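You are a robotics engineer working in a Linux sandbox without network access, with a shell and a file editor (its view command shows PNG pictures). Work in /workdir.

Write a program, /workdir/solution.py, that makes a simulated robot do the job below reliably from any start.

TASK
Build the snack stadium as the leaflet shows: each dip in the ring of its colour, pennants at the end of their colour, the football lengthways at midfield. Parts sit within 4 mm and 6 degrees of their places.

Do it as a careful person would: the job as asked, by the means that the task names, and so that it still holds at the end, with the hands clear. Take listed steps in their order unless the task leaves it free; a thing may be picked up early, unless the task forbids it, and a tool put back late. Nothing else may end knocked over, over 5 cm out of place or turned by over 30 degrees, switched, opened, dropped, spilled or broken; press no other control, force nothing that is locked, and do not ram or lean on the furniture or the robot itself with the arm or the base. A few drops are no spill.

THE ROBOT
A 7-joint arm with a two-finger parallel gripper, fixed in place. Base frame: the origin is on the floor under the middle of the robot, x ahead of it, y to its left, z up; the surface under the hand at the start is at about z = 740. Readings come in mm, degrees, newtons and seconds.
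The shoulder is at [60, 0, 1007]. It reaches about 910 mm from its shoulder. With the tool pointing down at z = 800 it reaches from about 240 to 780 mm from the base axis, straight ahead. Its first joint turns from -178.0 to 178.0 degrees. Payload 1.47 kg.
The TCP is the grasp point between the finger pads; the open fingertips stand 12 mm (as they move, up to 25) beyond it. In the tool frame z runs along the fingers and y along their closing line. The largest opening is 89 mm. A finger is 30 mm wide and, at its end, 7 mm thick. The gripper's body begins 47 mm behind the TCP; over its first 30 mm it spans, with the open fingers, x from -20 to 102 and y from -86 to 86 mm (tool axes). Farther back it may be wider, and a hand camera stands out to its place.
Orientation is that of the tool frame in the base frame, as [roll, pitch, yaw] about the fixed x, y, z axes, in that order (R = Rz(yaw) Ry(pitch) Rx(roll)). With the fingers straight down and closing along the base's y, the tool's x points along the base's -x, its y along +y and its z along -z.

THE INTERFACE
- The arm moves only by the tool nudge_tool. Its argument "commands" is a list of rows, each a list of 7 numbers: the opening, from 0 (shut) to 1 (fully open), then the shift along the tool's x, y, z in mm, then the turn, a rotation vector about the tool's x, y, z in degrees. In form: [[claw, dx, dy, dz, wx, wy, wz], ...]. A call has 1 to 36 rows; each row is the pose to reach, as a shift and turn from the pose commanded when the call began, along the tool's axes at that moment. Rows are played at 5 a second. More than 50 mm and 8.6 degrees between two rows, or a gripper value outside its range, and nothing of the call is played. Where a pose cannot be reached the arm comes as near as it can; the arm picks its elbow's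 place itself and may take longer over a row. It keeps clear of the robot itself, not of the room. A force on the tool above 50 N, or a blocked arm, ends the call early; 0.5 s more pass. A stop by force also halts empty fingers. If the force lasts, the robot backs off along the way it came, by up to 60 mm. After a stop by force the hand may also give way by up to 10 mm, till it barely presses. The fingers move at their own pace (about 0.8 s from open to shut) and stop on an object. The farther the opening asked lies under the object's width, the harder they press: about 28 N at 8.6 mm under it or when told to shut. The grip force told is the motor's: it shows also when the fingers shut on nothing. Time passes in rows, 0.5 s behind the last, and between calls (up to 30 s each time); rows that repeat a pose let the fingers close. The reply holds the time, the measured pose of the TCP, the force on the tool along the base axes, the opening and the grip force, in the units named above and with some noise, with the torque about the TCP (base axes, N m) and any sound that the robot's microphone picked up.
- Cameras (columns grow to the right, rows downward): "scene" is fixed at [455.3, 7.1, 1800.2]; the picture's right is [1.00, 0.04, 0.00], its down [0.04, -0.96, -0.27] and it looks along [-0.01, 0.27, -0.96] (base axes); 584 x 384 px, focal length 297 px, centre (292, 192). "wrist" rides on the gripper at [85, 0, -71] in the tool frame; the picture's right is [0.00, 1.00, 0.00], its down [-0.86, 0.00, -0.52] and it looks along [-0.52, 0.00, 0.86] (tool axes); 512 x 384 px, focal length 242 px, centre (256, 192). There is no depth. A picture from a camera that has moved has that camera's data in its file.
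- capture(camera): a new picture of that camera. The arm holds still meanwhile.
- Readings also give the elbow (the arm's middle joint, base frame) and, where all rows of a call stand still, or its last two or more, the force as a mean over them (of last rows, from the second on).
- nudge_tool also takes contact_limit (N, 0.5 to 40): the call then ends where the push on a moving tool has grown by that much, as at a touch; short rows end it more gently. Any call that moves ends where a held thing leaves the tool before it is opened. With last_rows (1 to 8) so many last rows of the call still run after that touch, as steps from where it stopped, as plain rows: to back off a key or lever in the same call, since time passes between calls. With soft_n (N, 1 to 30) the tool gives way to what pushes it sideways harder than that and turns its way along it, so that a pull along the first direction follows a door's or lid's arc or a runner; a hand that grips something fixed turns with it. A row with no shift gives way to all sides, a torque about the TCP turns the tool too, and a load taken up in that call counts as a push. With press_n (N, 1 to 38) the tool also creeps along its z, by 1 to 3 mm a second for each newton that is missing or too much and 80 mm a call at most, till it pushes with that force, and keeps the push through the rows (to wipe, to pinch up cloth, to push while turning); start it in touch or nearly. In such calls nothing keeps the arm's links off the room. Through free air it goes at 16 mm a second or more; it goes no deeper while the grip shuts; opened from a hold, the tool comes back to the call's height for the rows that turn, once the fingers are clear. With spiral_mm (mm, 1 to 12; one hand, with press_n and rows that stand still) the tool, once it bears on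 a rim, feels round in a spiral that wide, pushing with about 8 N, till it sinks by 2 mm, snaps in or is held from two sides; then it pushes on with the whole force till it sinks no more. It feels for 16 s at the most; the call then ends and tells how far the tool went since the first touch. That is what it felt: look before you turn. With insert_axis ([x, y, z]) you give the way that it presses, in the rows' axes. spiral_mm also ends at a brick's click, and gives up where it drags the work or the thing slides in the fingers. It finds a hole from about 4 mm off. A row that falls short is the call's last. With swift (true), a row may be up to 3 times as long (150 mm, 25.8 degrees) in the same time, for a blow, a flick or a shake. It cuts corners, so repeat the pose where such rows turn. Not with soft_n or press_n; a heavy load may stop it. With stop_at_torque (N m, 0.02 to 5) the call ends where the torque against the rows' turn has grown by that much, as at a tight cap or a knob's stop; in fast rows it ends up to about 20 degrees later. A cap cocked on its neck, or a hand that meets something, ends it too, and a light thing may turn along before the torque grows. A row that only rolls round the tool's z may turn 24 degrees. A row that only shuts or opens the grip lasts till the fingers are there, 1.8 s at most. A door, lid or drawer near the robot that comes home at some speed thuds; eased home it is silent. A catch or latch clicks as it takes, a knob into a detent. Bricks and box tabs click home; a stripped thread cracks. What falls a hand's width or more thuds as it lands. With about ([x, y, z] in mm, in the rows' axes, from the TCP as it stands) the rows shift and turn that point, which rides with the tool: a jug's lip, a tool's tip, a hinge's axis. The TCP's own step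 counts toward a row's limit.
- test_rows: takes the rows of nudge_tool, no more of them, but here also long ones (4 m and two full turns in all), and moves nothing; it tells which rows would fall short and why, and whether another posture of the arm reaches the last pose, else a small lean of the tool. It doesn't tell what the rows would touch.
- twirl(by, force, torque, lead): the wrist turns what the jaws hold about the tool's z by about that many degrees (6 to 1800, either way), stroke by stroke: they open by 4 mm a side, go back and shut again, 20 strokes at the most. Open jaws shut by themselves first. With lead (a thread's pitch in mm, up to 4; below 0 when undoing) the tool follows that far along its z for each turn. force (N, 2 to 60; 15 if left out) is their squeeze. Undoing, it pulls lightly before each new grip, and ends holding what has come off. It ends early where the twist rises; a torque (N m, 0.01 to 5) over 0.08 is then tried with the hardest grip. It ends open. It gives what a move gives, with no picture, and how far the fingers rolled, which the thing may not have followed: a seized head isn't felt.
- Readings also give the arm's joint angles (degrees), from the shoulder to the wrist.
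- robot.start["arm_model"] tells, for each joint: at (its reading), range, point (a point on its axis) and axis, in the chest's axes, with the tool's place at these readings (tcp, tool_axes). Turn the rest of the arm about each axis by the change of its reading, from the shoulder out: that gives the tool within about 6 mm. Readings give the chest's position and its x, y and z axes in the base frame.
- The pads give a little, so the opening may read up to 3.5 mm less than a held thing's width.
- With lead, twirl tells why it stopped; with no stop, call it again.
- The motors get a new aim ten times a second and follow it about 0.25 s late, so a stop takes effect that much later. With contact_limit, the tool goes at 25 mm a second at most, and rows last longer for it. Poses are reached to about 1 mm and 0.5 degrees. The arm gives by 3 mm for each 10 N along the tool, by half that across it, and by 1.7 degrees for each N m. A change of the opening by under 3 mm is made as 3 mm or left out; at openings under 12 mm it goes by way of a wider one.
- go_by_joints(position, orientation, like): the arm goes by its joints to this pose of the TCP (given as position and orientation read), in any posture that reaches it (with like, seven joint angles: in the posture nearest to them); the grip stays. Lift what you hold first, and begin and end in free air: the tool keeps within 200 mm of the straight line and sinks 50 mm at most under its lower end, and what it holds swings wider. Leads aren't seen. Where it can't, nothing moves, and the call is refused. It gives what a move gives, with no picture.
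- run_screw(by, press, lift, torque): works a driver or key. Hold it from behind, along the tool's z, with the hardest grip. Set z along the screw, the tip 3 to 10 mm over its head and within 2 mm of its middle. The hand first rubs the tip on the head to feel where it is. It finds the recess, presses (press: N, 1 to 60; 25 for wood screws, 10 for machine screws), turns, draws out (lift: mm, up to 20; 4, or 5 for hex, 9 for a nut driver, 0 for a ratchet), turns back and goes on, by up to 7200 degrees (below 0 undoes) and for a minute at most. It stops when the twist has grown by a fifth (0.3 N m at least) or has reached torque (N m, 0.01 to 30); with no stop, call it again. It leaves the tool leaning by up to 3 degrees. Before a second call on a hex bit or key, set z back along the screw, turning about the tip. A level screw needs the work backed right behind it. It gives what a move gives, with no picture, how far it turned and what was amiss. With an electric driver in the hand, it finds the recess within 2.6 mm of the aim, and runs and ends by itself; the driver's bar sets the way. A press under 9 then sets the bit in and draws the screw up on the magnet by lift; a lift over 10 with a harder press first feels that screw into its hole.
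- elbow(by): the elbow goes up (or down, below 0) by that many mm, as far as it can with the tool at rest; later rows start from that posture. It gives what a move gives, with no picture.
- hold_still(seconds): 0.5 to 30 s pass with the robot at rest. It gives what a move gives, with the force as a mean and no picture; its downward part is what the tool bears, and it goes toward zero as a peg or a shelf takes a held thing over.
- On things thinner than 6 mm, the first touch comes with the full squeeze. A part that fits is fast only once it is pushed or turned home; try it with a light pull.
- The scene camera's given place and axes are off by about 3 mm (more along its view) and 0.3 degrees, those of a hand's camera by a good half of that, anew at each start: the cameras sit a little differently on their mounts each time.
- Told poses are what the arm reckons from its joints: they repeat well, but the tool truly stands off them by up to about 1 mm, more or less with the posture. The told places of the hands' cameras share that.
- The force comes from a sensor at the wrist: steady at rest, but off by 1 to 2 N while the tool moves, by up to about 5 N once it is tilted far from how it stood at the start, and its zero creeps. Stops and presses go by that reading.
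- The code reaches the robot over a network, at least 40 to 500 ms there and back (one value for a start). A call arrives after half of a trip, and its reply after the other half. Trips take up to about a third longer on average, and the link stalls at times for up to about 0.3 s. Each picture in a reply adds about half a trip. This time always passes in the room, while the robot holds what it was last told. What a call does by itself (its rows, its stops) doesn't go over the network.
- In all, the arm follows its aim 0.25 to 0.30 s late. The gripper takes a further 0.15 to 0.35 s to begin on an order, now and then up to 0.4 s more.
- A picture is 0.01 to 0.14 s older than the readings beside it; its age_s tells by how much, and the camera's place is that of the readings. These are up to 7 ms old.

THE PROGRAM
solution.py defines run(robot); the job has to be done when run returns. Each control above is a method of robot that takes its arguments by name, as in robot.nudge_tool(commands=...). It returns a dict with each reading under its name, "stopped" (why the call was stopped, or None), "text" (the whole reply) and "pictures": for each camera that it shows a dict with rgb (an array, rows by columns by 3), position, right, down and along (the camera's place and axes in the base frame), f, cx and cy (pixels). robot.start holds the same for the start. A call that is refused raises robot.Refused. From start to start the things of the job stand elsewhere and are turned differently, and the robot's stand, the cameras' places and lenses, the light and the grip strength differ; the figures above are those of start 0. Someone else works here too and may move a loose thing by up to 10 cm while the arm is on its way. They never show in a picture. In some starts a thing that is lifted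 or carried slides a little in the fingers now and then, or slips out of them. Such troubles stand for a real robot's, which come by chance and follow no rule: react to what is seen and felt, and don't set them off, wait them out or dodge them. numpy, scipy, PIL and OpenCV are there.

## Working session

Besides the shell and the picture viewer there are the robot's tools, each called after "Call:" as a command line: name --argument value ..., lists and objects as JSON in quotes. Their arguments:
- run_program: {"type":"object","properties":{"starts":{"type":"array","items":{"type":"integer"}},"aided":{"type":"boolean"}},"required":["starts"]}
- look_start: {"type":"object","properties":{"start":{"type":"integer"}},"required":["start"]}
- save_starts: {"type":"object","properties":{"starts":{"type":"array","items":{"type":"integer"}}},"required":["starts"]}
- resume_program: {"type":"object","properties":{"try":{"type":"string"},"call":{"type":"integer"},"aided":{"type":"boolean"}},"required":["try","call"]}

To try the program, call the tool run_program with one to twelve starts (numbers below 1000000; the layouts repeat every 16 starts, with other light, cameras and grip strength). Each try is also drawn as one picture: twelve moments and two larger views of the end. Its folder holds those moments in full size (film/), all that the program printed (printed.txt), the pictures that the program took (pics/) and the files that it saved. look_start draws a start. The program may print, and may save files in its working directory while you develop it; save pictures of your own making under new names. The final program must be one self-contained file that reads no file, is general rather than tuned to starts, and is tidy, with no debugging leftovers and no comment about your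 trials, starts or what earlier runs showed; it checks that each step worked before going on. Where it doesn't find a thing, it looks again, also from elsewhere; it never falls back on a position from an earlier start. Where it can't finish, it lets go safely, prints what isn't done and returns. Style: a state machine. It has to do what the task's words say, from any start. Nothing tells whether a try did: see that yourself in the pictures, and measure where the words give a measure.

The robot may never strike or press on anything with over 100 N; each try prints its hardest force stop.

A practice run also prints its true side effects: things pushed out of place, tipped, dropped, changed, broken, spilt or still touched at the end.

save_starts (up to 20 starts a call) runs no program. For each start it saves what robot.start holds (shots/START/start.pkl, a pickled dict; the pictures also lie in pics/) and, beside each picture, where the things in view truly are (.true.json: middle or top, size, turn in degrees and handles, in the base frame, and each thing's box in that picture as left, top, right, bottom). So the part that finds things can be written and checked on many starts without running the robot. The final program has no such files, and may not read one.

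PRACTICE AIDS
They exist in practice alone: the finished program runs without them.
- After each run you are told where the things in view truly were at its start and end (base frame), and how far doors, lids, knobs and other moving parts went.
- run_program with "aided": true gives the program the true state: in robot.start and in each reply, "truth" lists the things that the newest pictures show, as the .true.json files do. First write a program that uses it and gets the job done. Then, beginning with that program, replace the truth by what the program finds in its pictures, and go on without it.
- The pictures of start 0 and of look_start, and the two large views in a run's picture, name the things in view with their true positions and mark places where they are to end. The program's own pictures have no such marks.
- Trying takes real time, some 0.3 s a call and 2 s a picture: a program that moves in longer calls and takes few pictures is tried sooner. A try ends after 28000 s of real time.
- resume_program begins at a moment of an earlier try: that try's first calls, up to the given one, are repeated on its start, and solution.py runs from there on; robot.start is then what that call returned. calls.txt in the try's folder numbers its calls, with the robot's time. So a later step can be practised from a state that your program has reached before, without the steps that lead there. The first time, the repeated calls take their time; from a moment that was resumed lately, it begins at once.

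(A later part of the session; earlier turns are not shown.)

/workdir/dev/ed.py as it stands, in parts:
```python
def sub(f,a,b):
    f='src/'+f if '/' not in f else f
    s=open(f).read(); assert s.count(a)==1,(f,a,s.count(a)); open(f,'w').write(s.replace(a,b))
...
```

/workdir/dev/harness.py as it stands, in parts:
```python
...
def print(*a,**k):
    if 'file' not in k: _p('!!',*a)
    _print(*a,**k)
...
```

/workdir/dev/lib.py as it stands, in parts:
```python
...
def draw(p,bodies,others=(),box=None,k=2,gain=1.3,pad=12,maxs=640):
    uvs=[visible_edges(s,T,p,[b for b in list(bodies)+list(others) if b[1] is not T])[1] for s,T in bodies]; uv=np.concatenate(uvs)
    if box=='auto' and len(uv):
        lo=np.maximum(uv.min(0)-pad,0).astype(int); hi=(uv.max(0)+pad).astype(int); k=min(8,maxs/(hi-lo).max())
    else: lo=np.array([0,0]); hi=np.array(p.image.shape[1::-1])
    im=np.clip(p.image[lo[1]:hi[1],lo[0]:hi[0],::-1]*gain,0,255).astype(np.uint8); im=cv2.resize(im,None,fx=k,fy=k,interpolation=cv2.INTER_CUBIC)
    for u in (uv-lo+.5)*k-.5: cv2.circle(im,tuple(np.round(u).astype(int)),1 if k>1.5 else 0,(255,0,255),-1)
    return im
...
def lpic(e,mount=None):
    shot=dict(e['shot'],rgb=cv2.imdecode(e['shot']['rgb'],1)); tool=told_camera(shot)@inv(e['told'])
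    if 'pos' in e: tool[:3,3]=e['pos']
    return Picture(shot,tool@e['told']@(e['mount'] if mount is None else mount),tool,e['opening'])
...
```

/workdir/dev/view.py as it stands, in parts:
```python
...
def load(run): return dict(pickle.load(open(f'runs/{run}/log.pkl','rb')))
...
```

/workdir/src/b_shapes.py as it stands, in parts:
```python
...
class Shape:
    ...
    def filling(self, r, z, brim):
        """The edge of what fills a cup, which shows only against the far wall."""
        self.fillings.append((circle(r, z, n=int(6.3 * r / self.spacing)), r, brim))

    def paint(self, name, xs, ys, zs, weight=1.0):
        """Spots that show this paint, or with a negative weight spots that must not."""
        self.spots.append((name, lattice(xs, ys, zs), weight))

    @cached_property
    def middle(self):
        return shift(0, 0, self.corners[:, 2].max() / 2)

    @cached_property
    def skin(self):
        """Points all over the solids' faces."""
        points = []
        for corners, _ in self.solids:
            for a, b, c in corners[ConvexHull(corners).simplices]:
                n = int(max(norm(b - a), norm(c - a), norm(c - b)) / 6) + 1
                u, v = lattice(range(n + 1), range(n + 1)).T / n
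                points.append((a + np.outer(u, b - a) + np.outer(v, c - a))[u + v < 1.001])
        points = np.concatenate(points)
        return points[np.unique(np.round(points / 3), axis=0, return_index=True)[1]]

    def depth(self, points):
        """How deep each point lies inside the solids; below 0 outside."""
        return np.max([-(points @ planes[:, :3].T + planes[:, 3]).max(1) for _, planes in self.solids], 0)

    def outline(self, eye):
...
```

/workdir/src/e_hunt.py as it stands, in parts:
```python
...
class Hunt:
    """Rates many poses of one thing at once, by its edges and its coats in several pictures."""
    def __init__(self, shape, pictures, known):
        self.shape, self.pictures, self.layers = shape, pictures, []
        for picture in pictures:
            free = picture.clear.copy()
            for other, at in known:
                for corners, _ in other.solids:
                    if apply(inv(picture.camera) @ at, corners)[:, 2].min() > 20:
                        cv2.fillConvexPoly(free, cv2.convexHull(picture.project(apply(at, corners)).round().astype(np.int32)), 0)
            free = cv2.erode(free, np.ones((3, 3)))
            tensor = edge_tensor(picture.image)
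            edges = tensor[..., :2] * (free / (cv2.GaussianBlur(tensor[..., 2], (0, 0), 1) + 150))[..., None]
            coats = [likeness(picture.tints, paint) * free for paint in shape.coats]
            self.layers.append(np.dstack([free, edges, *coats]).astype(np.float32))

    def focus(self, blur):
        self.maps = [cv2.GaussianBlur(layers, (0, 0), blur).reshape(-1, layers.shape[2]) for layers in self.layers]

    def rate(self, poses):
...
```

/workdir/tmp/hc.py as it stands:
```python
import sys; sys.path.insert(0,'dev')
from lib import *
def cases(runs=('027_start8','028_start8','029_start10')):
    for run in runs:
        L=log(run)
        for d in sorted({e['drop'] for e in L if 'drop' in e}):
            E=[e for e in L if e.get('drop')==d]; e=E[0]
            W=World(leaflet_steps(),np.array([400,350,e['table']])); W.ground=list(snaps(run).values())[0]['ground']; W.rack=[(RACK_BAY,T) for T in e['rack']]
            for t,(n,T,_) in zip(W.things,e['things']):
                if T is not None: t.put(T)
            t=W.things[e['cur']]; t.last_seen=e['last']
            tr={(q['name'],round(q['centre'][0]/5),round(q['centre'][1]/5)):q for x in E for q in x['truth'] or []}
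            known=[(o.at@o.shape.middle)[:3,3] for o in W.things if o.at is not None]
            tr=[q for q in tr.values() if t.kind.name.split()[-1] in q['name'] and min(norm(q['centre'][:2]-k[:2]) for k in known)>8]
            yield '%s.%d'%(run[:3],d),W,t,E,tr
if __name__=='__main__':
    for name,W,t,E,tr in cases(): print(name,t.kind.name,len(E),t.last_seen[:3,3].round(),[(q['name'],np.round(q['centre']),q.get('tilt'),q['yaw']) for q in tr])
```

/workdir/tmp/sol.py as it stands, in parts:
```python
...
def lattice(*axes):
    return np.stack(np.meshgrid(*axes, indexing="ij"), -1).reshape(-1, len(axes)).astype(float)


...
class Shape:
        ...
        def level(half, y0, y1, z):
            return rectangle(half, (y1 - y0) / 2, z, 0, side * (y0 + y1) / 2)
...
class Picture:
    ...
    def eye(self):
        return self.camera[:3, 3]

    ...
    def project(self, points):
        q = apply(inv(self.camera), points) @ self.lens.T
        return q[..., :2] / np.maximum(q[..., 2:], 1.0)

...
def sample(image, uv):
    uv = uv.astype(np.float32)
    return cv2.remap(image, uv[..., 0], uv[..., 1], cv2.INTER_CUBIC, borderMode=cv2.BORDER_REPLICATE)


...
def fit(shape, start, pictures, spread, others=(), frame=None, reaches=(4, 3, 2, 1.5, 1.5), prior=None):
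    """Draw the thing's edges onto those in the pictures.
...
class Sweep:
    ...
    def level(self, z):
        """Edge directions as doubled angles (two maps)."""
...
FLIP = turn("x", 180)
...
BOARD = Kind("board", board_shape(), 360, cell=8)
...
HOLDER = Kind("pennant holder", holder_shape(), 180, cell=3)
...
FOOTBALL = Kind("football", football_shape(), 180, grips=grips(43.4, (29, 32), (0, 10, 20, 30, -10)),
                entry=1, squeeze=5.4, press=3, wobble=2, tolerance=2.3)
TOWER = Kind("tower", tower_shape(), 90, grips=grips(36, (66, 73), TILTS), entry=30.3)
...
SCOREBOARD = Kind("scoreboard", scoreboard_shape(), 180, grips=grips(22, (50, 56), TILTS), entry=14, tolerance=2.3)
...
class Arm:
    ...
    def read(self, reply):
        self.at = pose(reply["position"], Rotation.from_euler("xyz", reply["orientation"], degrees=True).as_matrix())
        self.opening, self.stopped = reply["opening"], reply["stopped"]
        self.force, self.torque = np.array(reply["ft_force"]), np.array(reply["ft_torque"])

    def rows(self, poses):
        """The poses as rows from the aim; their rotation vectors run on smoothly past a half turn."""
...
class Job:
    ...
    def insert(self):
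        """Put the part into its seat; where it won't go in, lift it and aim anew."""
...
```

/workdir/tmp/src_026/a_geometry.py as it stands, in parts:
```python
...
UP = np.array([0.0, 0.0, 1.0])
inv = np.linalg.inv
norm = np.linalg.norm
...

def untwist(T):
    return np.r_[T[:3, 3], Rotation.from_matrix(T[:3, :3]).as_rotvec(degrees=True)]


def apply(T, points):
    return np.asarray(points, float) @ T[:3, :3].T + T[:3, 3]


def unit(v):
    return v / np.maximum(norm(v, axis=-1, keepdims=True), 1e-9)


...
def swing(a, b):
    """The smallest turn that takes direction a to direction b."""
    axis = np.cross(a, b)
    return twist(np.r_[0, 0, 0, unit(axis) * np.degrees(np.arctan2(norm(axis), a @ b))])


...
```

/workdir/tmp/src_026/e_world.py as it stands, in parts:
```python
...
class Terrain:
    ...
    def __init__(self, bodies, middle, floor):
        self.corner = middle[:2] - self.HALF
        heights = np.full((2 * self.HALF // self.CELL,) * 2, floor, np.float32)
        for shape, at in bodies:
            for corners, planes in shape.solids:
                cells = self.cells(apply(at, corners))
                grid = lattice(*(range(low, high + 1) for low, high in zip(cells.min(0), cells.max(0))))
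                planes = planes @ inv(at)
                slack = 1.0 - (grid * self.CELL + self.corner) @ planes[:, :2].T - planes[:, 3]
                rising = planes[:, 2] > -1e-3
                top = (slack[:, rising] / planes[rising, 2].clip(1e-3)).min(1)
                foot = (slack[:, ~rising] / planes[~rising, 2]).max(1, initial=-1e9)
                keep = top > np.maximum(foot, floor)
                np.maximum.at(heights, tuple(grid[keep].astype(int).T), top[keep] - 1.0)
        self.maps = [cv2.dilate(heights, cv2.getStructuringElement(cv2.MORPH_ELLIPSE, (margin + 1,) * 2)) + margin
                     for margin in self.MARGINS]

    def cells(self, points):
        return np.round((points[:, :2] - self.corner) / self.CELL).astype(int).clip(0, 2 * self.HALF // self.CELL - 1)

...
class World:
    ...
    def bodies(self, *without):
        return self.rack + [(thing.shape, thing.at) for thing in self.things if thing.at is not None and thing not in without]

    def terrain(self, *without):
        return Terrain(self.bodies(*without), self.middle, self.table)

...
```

View /workdir/tmp/o.png

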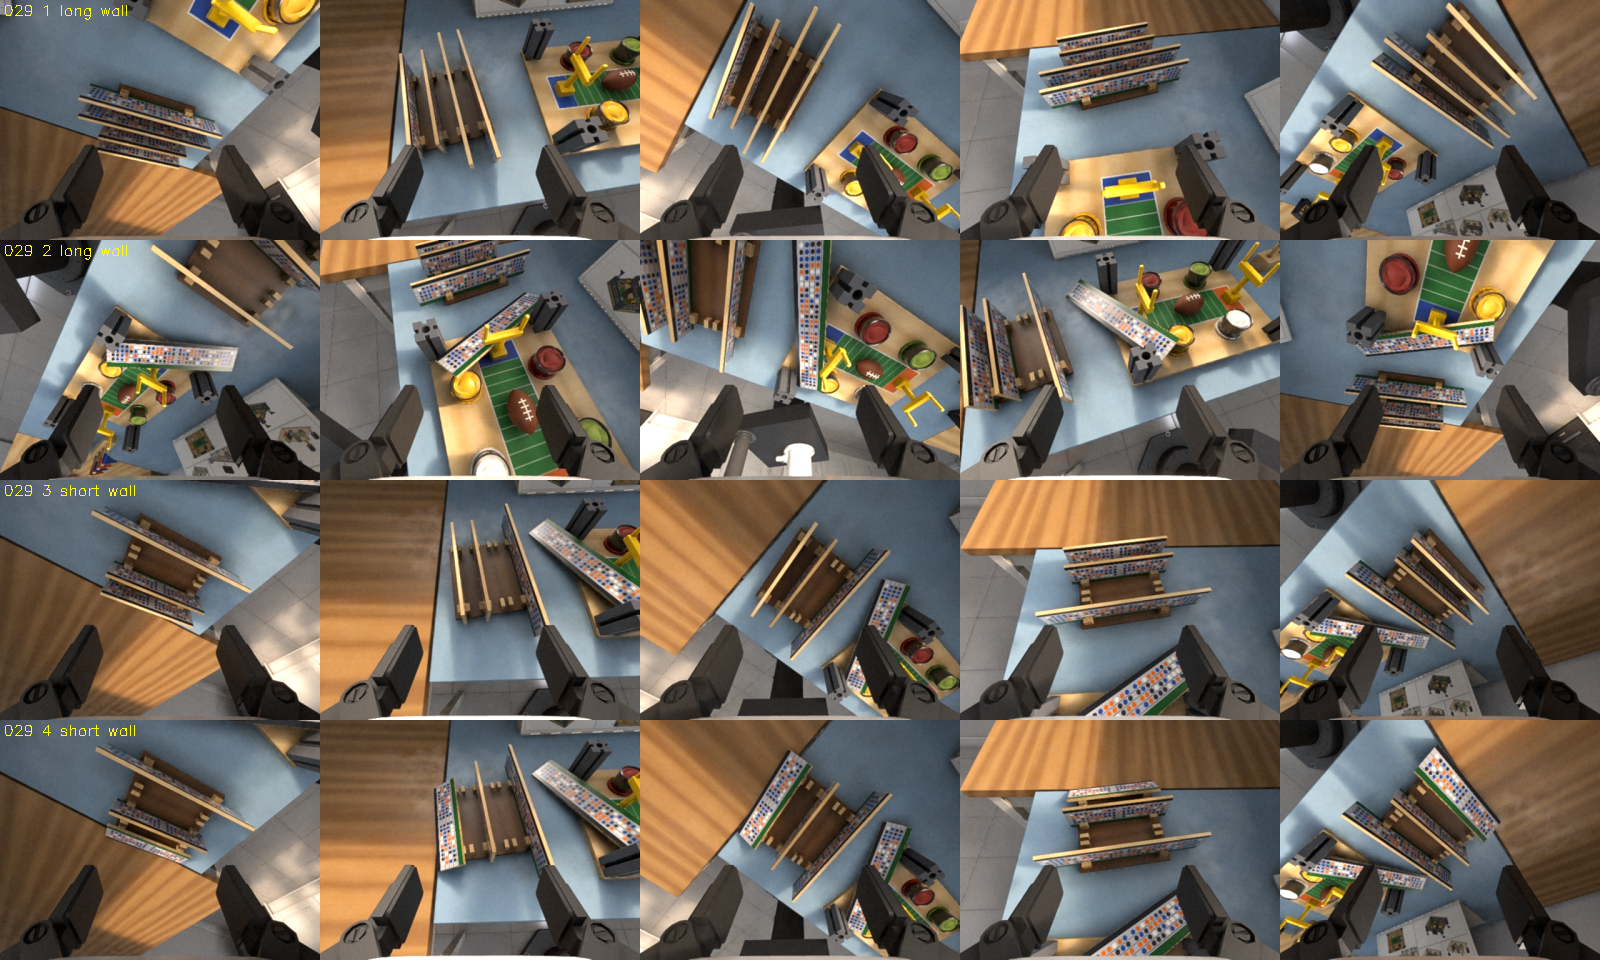

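```bash
cd /workdir && PYTHONPATH=dev python - <<'E'
from ed import *
sub('src/b_shapes.py','''    def depth(self, points):''','''    @cached_property
    def rests(self):
        """The turns in which it can lie on a level top, and how likely each is."""
        hull, centre = ConvexHull(self.corners), self.skin.mean(0)
        planes, face = np.unique(hull.equations.round(2), axis=0, return_inverse=True)
        a, b, c = self.corners[hull.simplices].transpose(1, 0, 2)
        normals = unit(planes[:, :3])
        feet = centre + normals * ((self.corners - centre) @ normals.T).max(0)[:, None]
        stable = (feet @ hull.equations[:, :3].T + hull.equations[:, 3]).max(1) < 0.5
        weights = np.sqrt(np.bincount(face.ravel(), norm(np.cross(b - a, c - a), axis=1)))[stable]
        return np.array([swing(normal + 1e-6, -UP) for normal in normals[stable]]), weights / weights.sum()

    def depth(self, points):''')
sub('src/e_world.py','''        self.maps = [cv2.dilate''','''        self.heights, self.floor = heights, floor
        self.maps = [cv2.dilate''')
sub('src/e_world.py','np.round((points[:, :2] - self.corner) / self.CELL)','np.round((points[..., :2] - self.corner) / self.CELL)')
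s=open('src/e_hunt.py').read()
s+='''
    def scattered(self, random, count, point, terrain):
        """Poses all round the point: lying on the table, or dropped in any turn onto what stands there."""
        rests, chances = self.shape.rests
        askew = random.random(count) < 0.45
        steps = np.zeros((count, 6))
        steps[:, :2], steps[:, 5] = point[:2] + random.normal(0, 70, (count, 2)), random.uniform(-180, 180, count)
        poses = twists(steps) @ rests[random.choice(len(rests), count, p=chances)]
        poses[askew] = poses[askew] @ twists(random.normal(0, 1, (askew.sum(), 6)) * (0, 0, 0, 30, 30, 30))
        poses = poses @ inv(self.shape.middle)
        points = self.probes @ poses[:, :3, :3].transpose(0, 2, 1) + poses[:, None, :3, 3]
        i, j = np.moveaxis(terrain.cells(points), -1, 0)
        on_table, on_top = ((under - points[..., 2]).max(1) for under in (terrain.floor, terrain.heights[i, j]))
        poses[:, 2, 3] += on_table + (on_top - on_table) * random.uniform(-0.7, 1.7, count).clip(0, 1)
        return poses

    def worth(self, poses, terrain):
        """The rating, less for poses that sink into the table or hang over everything."""
        points = self.probes @ poses[:, :3, :3].transpose(0, 2, 1) + poses[:, None, :3, 3]
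        i, j = np.moveaxis(terrain.cells(points), -1, 0)
        amiss = np.maximum(terrain.floor - points[..., 2], 0).max(1) + (points[..., 2] - terrain.maps[0][i, j]).min(1).clip(0) / 3
        return self.rate(poses) / (1 + (amiss / 4) ** 2)

    def candidates(self, point, terrain, most=14):
        """Distinct likely poses near the point: the best of many random ones, each bettered by small random steps."""
        random, middle = np.random.default_rng(len(self.pictures)), self.shape.middle
        size = norm(apply(inv(middle), self.shape.corners), axis=1).max()
        self.focus(2.5)
        poses = np.concatenate([self.scattered(random, 10000, point, terrain) for _ in range(25)])
        for blur, count, stride, rounds in ((2.5, 4000, 4, 12), (1.8, 1200, 3, 25), (1.0, 300, 1.5, 40)):
            self.focus(blur)
            scores = np.concatenate([self.worth(part, terrain) for part in np.array_split(poses, len(poses) // 4000 + 1)])
            best = np.argsort(-scores)[:count]
            poses, scores = poses[best], scores[best]
            for _ in range(rounds):
                steps = random.normal(0, stride, (count, 6)) * (random.random((count, 6)) < 0.5) * np.repeat([1, 90 / size], 3)
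                tried = poses @ middle @ twists(steps) @ inv(middle)
                tried_scores = self.worth(tried, terrain)
                better = tried_scores > scores
                poses[better], scores[better] = tried[better], tried_scores[better]
        chosen = []
        for at in poses[np.argsort(-scores)]:
            if len(chosen) < most and all(self.shape.unlike(at, other) > 4 for other in chosen):
                chosen.append(at)
        return chosen
'''
s=s.replace('''        self.shape, self.pictures, self.layers = shape, pictures, []
''','''        self.shape, self.pictures, self.layers = shape, pictures, []
        corners = shape.corners[ConvexHull(shape.corners).vertices]
        self.probes = np.r_[corners[::len(corners) // 25 + 1], shape.skin[::len(shape.skin) // 25 + 1]]
''')
open('src/e_hunt.py','w').write(s)
sub('src/a_geometry.py','''def untwist(T):''','''def twists(steps):
    poses = np.tile(np.eye(4), (len(steps), 1, 1))
    poses[:, :3, :3], poses[:, :3, 3] = Rotation.from_rotvec(steps[:, 3:], degrees=True).as_matrix(), steps[:, :3]
    return poses


def untwist(T):''')
sub('src/b_shapes.py','''    def depth(self, points):''','''    def unlike(self, A, B):
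        """How far the thing sticks out of itself between two poses, or its ends are apart."""
        step = inv(A) @ B
        return max(-self.depth(apply(step, self.corners)).min(), norm(step[:3, 2] - UP) * self.middle[2, 3])

    def depth(self, points):''')
E
cat > tmp/h1.py <<'E'
import sys; sys.path.insert(0,'dev')
from hc import *
sel=sys.argv[1:]; rows=[]
for name,W,t,E,tr in cases():
    if sel and not any(name.startswith(s) for s in sel): continue
    pics=[lpic(e) for e in E]; t0=time.time(); sh=t.shape
    known=[(o.shape,o.at) for o in W.things if o.at is not None and o.kind not in(BOARD,HOLDER)]
    H=Hunt(sh,pics,known); ter=W.terrain(t); C=H.candidates(t.last_seen[:3,3],ter); t1=time.time(); res=[]
    H.focus(1.0)
    for T in C:
        f=fit(sh,T,pics,(4,4,4,5,5,5),W.bodies(t),frame=T@sh.middle,reaches=(3,2,1.5,1.5)); res.append((f.support,float(H.worth(f.at[None],ter)[0]),float(H.worth(T[None],ter)[0]),f.count,f.at))
    res.sort(key=lambda r:-r[0]*r[1])
    print(name,t.kind.name,'%.1f %.1f'%(t1-t0,time.time()-t1),[(np.round(q['centre']).tolist(),q.get('tilt')) for q in tr if norm(np.array(q['centre'])[:2]-t.last_seen[:2,3])<250])
    for r in res[:4]: print('    s%.2f w%.3f w0 %.3f n%d'%r[:4],(r[4]@sh.middle)[:3,3].round(),'tilt %.0f'%np.degrees(np.arccos(r[4][2,2].clip(-1,1))))
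    ims=[]
    for p in pics:
        try: im=draw(p,[(sh,res[0][4])],W.bodies(t),'auto',maxs=190,pad=20)
        except Exception: im=np.zeros((10,10,3),np.uint8)
        c=np.zeros((192,192,3),np.uint8); im=im[:192,:192]; c[:im.shape[0],:im.shape[1]]=im; ims.append(c)
    ims+=[ims[0]*0]*(5-len(ims)); cv2.putText(ims[0],name,(3,12),0,.45,(0,255,255),1); rows.append(np.hstack(ims))
if len(rows)%2: rows.append(rows[0]*0)
h=len(rows)//2; cv2.imwrite('tmp/o.png',np.hstack([np.vstack(rows[:h]),np.vstack(rows[h:])]))
E
python tmp/h1.py 027
```

```text
027.1 yellow dip 4.6 0.9 [([510.0, 157.0, 758.0], 0), ([480.0, 217.0, 763.0], 85)]
    s0.62 w0.156 w0 0.126 n637 [478. 216. 763.] tilt 87
    s0.58 w0.148 w0 0.160 n647 [479. 217. 764.] tilt 86
    s0.61 w0.139 w0 0.143 n645 [478. 216. 764.] tilt 86
    s0.60 w0.131 w0 0.142 n643 [478. 216. 763.] tilt 87
027.2 white dip 4.6 0.9 [([480.0, 217.0, 763.0], 85), ([460.0, 5.0, 758.0], 0)]
    s0.73 w0.301 w0 0.298 n963 [459.   6. 758.] tilt 0
    s0.72 w0.302 w0 0.289 n964 [459.   6. 758.] tilt 0
    s0.73 w0.293 w0 0.298 n961 [459.   6. 758.] tilt 1
    s0.72 w0.289 w0 0.307 n969 [459.   6. 758.] tilt 1
027.3 green dip 4.5 0.8 [([480.0, 217.0, 763.0], 85), ([460.0, 5.0, 758.0], 0)]
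    s0.68 w0.152 w0 0.132 n667 [478. 216. 764.] tilt 85
    s0.68 w0.145 w0 0.156 n658 [478. 216. 763.] tilt 86
    s0.55 w0.130 w0 0.142 n612 [462.   6. 761.] tilt 169
    s0.52 w0.136 w0 0.132 n625 [462.   8. 763.] tilt 165
027.4 red dip 4.6 0.9 [([635.0, 262.0, 763.0], 85)]
    s0.78 w0.085 w0 0.084 n143 [439.  37. 766.] tilt 88
    s0.34 w0.076 w0 0.080 n618 [337. 436. 763.] tilt 83
    s0.33 w0.075 w0 0.085 n549 [664. 293. 777.] tilt 132
    s0.34 w0.072 w0 0.075 n675 [335. 437. 764.] tilt 61
027.6 goal post 4.7 1.3 [([535.0, 438.0, 750.0], 97)]
    s0.79 w0.245 w0 0.220 n1493 [533. 437. 749.] tilt 96
    s0.79 w0.245 w0 0.207 n1493 [533. 437. 749.] tilt 96
    s0.79 w0.245 w0 0.176 n1494 [533. 437. 750.] tilt 96
    s0.79 w0.245 w0 0.192 n1494 [533. 437. 749.] tilt 96
027.7 football 4.8 0.7 []
    s0.89 w0.311 w0 0.281 n249 [ 549. -132.  758.] tilt 37
    s0.89 w0.286 w0 0.275 n250 [ 549. -134.  756.] tilt 125
    s0.89 w0.283 w0 0.254 n251 [ 549. -134.  758.] tilt 54
    s0.89 w0.280 w0 0.263 n250 [ 549. -132.  758.] tilt 34
027.8 tower 5.8 1.2 [([8.0, 402.0, 758.0], 90)]
    s0.82 w0.239 w0 0.183 n1818 [  8. 400. 758.] tilt 90
    s0.82 w0.238 w0 0.227 n1816 [  8. 400. 758.] tilt 90
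    s0.82 w0.238 w0 0.240 n1817 [  8. 400. 758.] tilt 90
    s0.82 w0.238 w0 0.196 n1817 [  8. 400. 758.] tilt 90
027.9 tower 4.0 1.5 [([348.0, 595.0, 778.0], 0), ([389.0, 570.0, 758.0], 90)]
    s0.79 w0.160 w0 0.156 n1538 [388. 569. 758.] tilt 90
    s0.79 w0.151 w0 0.130 n1560 [388. 569. 758.] tilt 91
    s0.79 w0.150 w0 0.144 n1555 [388. 569. 758.] tilt 90
    s0.74 w0.158 w0 0.137 n1527 [388. 569. 758.] tilt 90
027.10 tower 4.1 1.6 [([8.0, 402.0, 758.0], 90), ([200.0, 534.0, 758.0], 90), ([348.0, 595.0, 778.0], 0), ([389.0, 570.0, 758.0], 90)]
    s0.77 w0.230 w0 0.192 n1843 [200. 533. 758.] tilt 89
    s0.78 w0.228 w0 0.205 n1848 [200. 533. 758.] tilt 89
    s0.77 w0.229 w0 0.225 n1821 [200. 533. 758.] tilt 90
    s0.76 w0.226 w0 0.212 n1820 [200. 533. 758.] tilt 90
```

View /workdir/tmp/o.png

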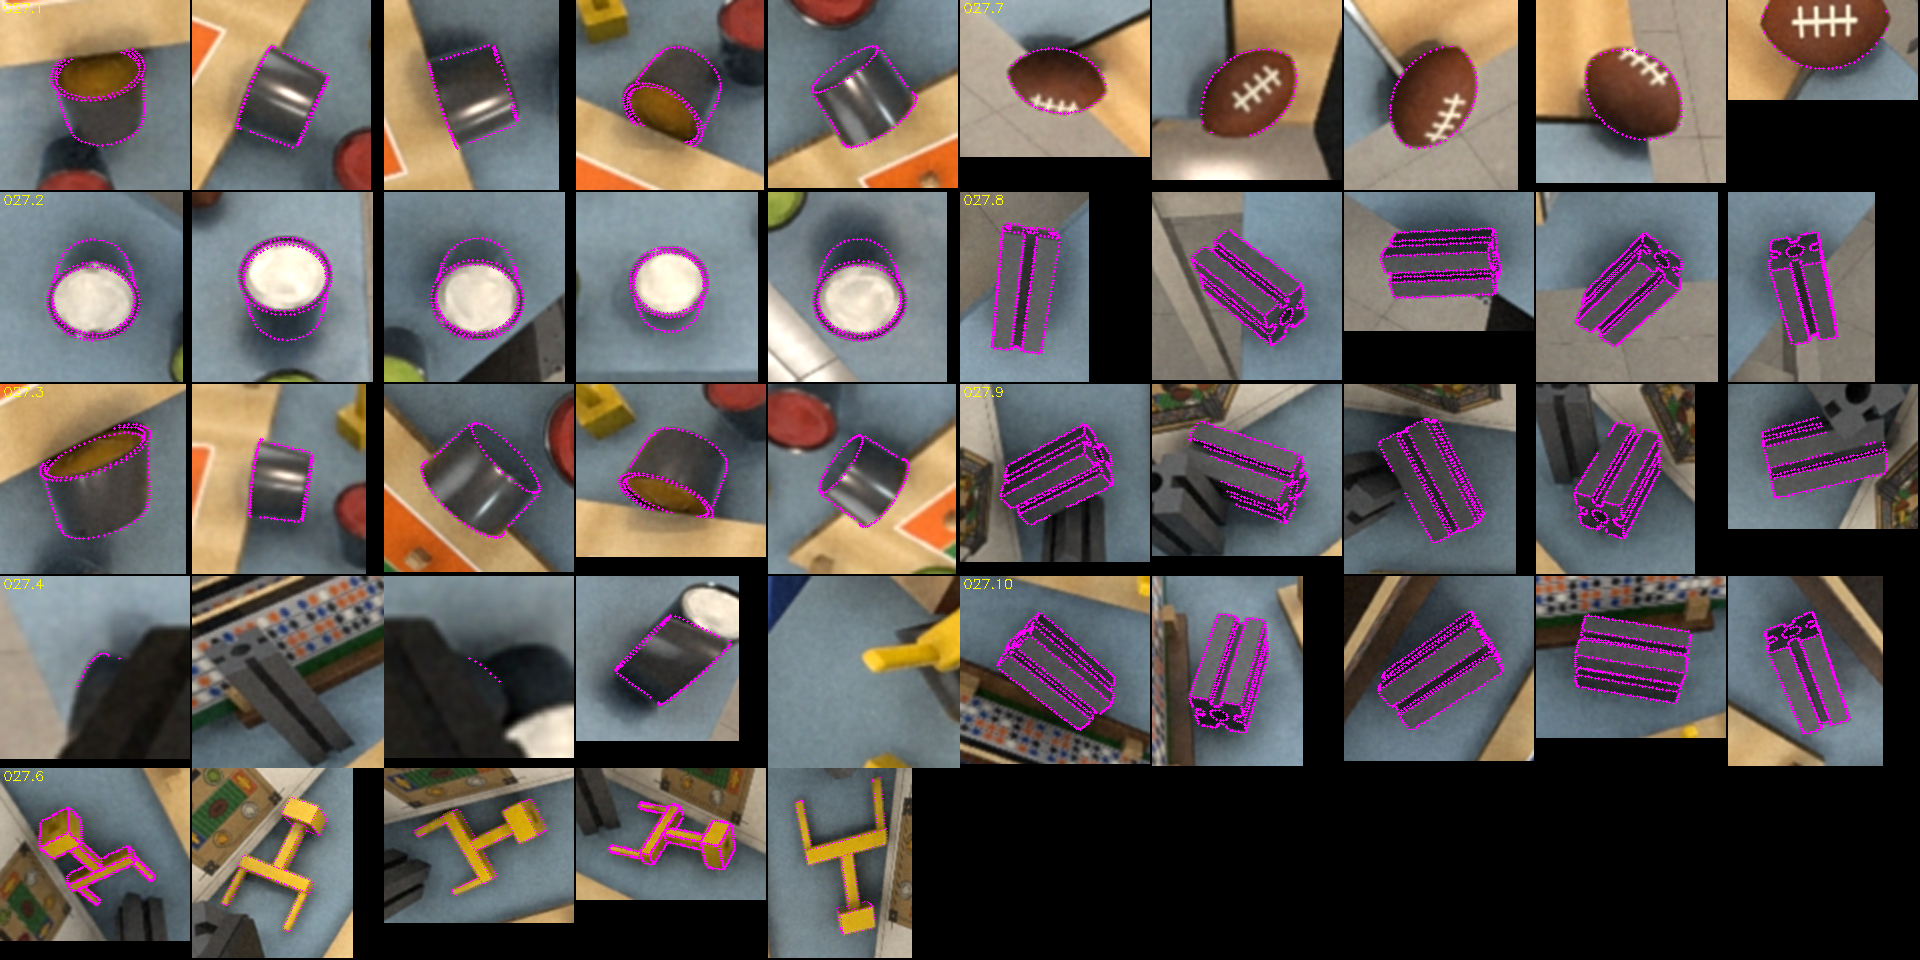

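```bash
cd /workdir && python tmp/h1.py 028 029
```

```text
028.1 short wall 4.5 1.3 [([145.0, 618.0, 772.0], 38)]
    s0.76 w0.218 w0 0.178 n1367 [146. 616. 771.] tilt 32
    s0.84 w0.194 w0 0.171 n1376 [142. 616. 772.] tilt 38
    s0.83 w0.186 w0 0.181 n1382 [137. 612. 772.] tilt 38
    s0.73 w0.204 w0 0.162 n1396 [143. 617. 773.] tilt 37
028.2 short wall 4.8 1.3 [([145.0, 618.0, 772.0], 38), ([112.0, 643.0, 772.0], 38)]
    s0.91 w0.258 w0 0.213 n1378 [112. 643. 773.] tilt 37
    s0.84 w0.270 w0 0.190 n1372 [112. 643. 772.] tilt 37
    s0.81 w0.231 w0 0.213 n1378 [105. 638. 772.] tilt 37
    s0.75 w0.203 w0 0.166 n1435 [145. 617. 772.] tilt 35
028.3 scoreboard 5.0 0.9 [([581.0, 175.0, 751.0], 90)]
    s0.76 w0.229 w0 0.190 n1170 [580. 175. 751.] tilt 91
    s0.77 w0.227 w0 0.197 n1206 [580. 175. 751.] tilt 91
    s0.77 w0.226 w0 0.185 n1173 [580. 175. 751.] tilt 91
    s0.76 w0.227 w0 0.226 n1206 [580. 175. 751.] tilt 91
028.4 blue pennant 4.3 0.9 []
    s0.76 w0.363 w0 0.315 n977 [627. 256. 747.] tilt 92
    s0.76 w0.362 w0 0.311 n977 [627. 256. 747.] tilt 91
    s0.74 w0.364 w0 0.313 n976 [627. 256. 747.] tilt 91
    s0.73 w0.363 w0 0.354 n949 [627. 256. 747.] tilt 90
028.5 orange pennant 4.2 0.9 []
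    s0.78 w0.383 w0 0.250 n871 [852. 276. 747.] tilt 90
    s0.78 w0.382 w0 0.373 n866 [852. 276. 747.] tilt 90
    s0.78 w0.381 w0 0.341 n866 [852. 276. 747.] tilt 91
    s0.78 w0.380 w0 0.271 n867 [852. 276. 747.] tilt 90
028.6 blue pennant 3.5 0.8 []
    s0.77 w0.369 w0 0.359 n1005 [690. 292. 747.] tilt 90
    s0.76 w0.367 w0 0.366 n989 [691. 292. 746.] tilt 89
    s0.76 w0.367 w0 0.324 n989 [691. 292. 746.] tilt 90
    s0.74 w0.371 w0 0.304 n1007 [690. 292. 747.] tilt 90
028.7 orange pennant 2.5 0.5 []
    s0.81 w0.376 w0 0.365 n576 [710. 338. 749.] tilt 87
    s0.81 w0.377 w0 0.330 n575 [710. 338. 749.] tilt 87
    s0.80 w0.373 w0 0.303 n577 [711. 338. 749.] tilt 87
    s0.83 w0.361 w0 0.360 n554 [711. 338. 750.] tilt 87
029.1 long wall 4.4 1.2 [([139.0, 618.0, 777.0], 0)]
    s0.94 w0.134 w0 0.134 n1821 [139. 617. 777.] tilt 0
    s0.94 w0.134 w0 0.152 n1821 [139. 617. 777.] tilt 0
    s0.83 w0.144 w0 0.143 n1839 [149. 631. 777.] tilt 0
    s0.81 w0.138 w0 0.135 n1774 [118. 590. 777.] tilt 0
029.2 long wall 3.6 1.4 [([139.0, 618.0, 777.0], 0), ([242.0, 529.0, 769.0], 108)]
    s0.85 w0.297 w0 0.217 n1512 [242. 529. 769.] tilt 71
    s0.84 w0.280 w0 0.247 n1506 [242. 529. 769.] tilt 108
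    s0.67 w0.253 w0 0.192 n1483 [243. 528. 767.] tilt 102
    s0.74 w0.221 w0 0.200 n1581 [236. 507. 772.] tilt 109
029.3 short wall 3.7 1.1 [([139.0, 617.0, 777.0], 0), ([242.0, 529.0, 769.0], 108), ([77.0, 667.0, 777.0], 0)]
    s0.87 w0.154 w0 0.146 n1389 [114. 585. 777.] tilt 0
    s0.87 w0.153 w0 0.155 n1389 [114. 585. 777.] tilt 0
    s0.80 w0.149 w0 0.129 n1364 [103. 570. 777.] tilt 0
    s0.71 w0.148 w0 0.140 n1373 [109. 575. 777.] tilt 4
029.4 short wall 3.6 1.0 [([139.0, 617.0, 777.0], 0), ([242.0, 529.0, 769.0], 108), ([77.0, 667.0, 777.0], 0), ([18.0, 711.0, 756.0], 118)]
    s0.89 w0.200 w0 0.161 n1472 [ 17. 711. 757.] tilt 62
    s0.89 w0.175 w0 0.158 n1472 [ 17. 710. 757.] tilt 118
    s0.88 w0.174 w0 0.182 n1471 [ 18. 711. 757.] tilt 118
    s0.85 w0.145 w0 0.143 n1373 [114. 585. 777.] tilt 0
```

View /workdir/tmp/o.png

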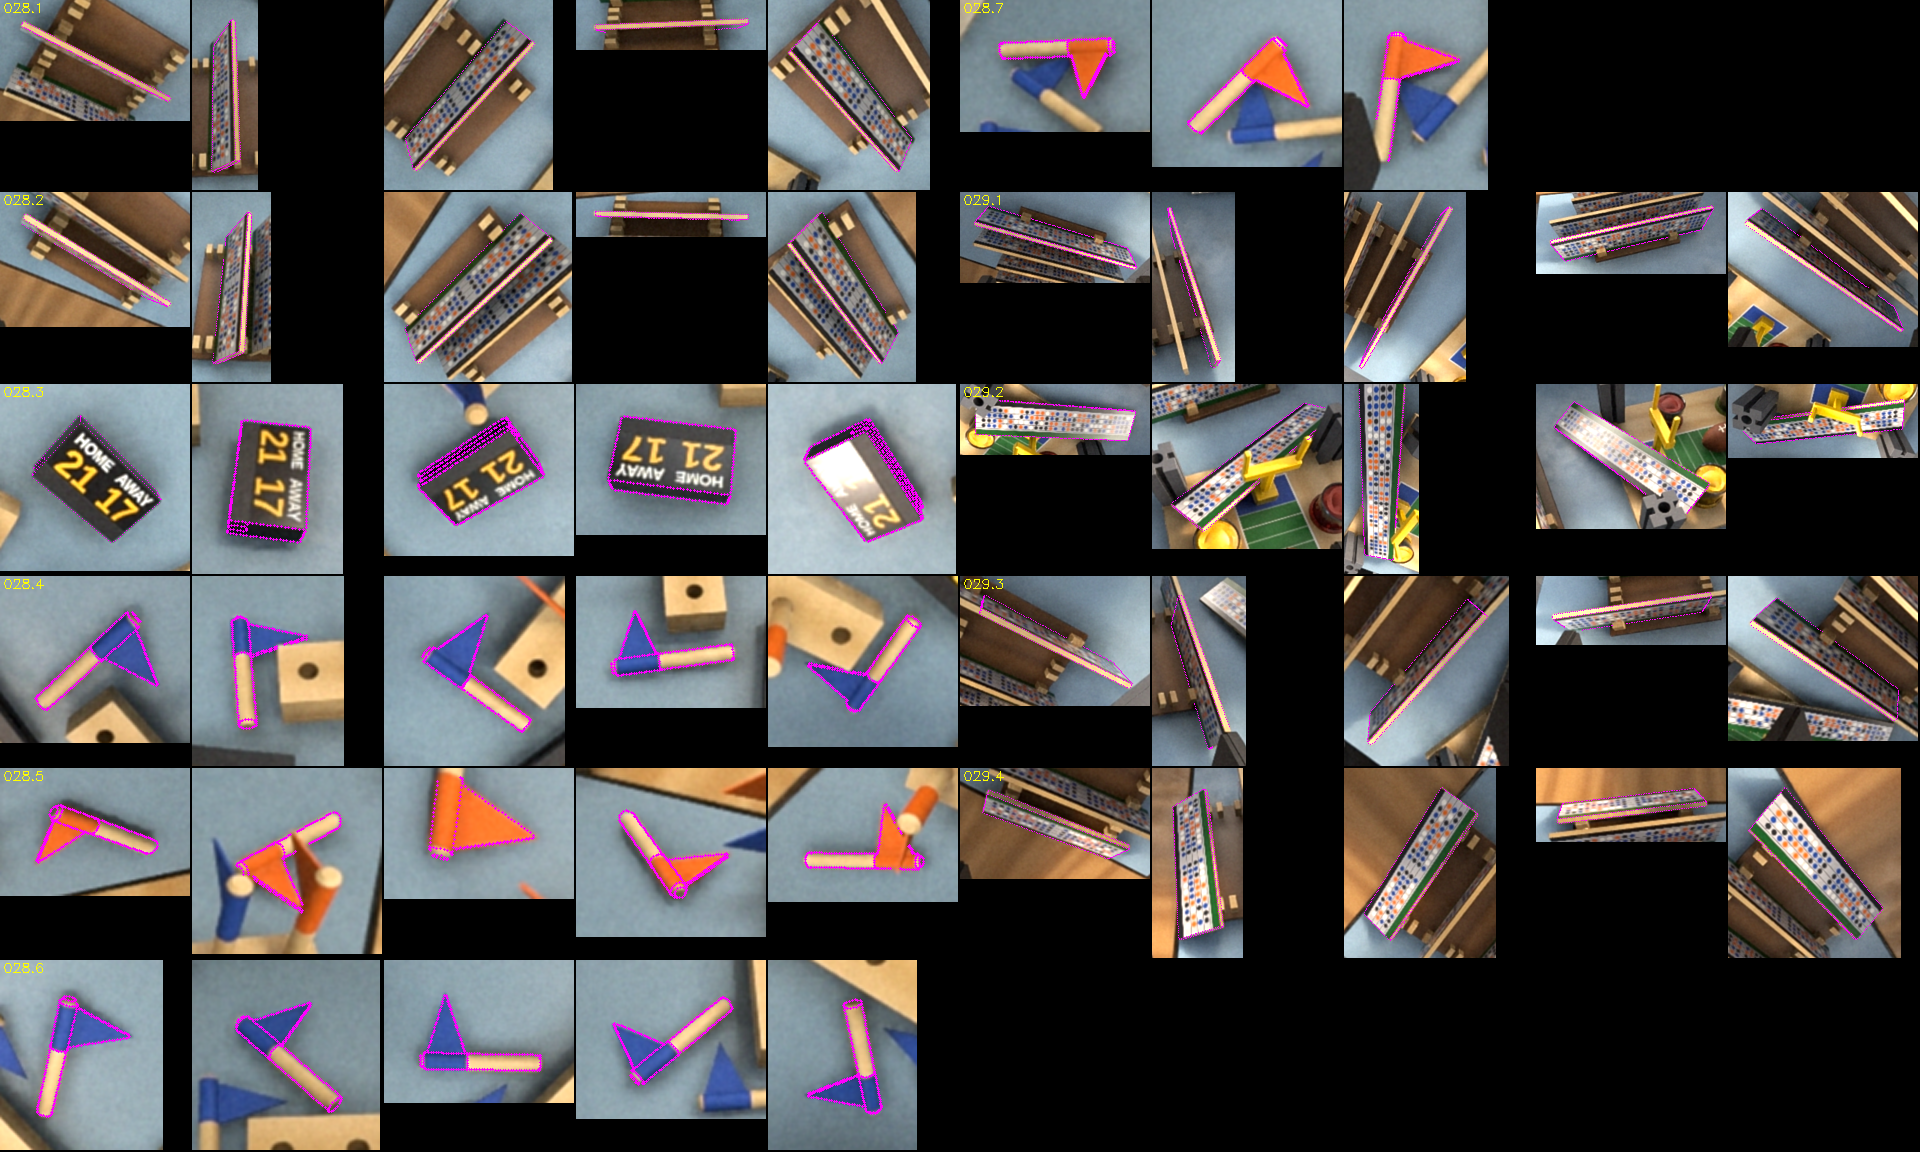

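```bash
cd /workdir && cat > tmp/h2.py <<'E'
import sys; sys.path.insert(0,'dev')
from hc import *
import os
best={}
if os.path.exists('tmp/hbest.pkl'): best=pickle.load(open('tmp/hbest.pkl','rb'))
def face(p,T,o,a,b,k=6):
    na,nb=int(norm(a)*k),int(norm(b)*k); g=np.array(o)+lattice(range(nb),range(na))@np.array([np.array(b)/nb,np.array(a)/na])
    return np.clip(sample(p.image,p.project(apply(T,g)).reshape(nb,na,2))[...,::-1]*1.3,0,255).astype(np.uint8)
out=[]
for name,W,t,E,tr in cases():
    if name not in('027.7','027.8','027.9','027.10','028.3','029.4'): continue
    pics=[lpic(e) for e in E]; sh=t.shape
    if name not in best:
        known=[(o.shape,o.at) for o in W.things if o.at is not None and o.kind not in(BOARD,HOLDER)]
        H=Hunt(sh,pics,known); ter=W.terrain(t); C=H.candidates(t.last_seen[:3,3],ter)
        F=[fit(sh,T,pics,(4,4,4,5,5,5),W.bodies(t),frame=T@sh.middle,reaches=(3,2,1.5,1.5)) for T in C]
        best[name]=max(F,key=lambda f:f.support*H.worth(f.at[None],ter)[0]).at
    T=best[name]; flip=sh.middle@FLIP@inv(sh.middle)
    print(name,[round(fit(sh,S,pics,(2,2,2,3,3,3),W.bodies(t),frame=T@sh.middle,reaches=(2,1.5,1.5)).support,3) for S in(T,T@flip)])
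    ims=[]
    for p in pics:
        e=apply(inv(T),p.eye)
        if t.kind is TOWER:
            z=75 if e[2]>75 else 0 if e[2]<0 else None
            if z is not None: im=face(p,T,(-20,-20,z),(40,0,0),(0,40,0),4); cv2.putText(im,'z%d %.0f'%(z,np.degrees(np.arccos(abs(unit(e-(0,0,z))[2])))),(2,12),0,.45,(0,255,255),1); ims.append(im)
        elif t.kind is SCOREBOARD: ims.append(face(p,T,(-45,10.7*np.sign(e[1]),54),(90,0,0),(0,0,-54),4))
        elif t.kind is FOOTBALL:
            S=W.level(T); ims.append(face(p,S,(-30,-20,39),(60,0,0),(0,40,0),4))
        else: ims.append(face(p,T,(-45,3*np.sign(e[1]),58),(90,0,0),(0,0,-58),4))
    r=np.hstack(ims); out.append(np.pad(r,((0,4),(0,1800-r.shape[1]),(0,0))))
pickle.dump(best,open('tmp/hbest.pkl','wb')); cv2.imwrite('tmp/o.png',np.vstack(out))
E
python tmp/h2.py
```

```text
027.7 [np.float32(0.888), np.float32(0.889)]
027.8 [np.float32(0.821), np.float32(0.825)]
027.9 [np.float32(0.793), np.float32(0.791)]
027.10 [np.float32(0.761), np.float32(0.757)]
028.3 [np.float32(0.767), np.float32(0.72)]
029.4 [np.float32(0.89), np.float32(0.888)]
```

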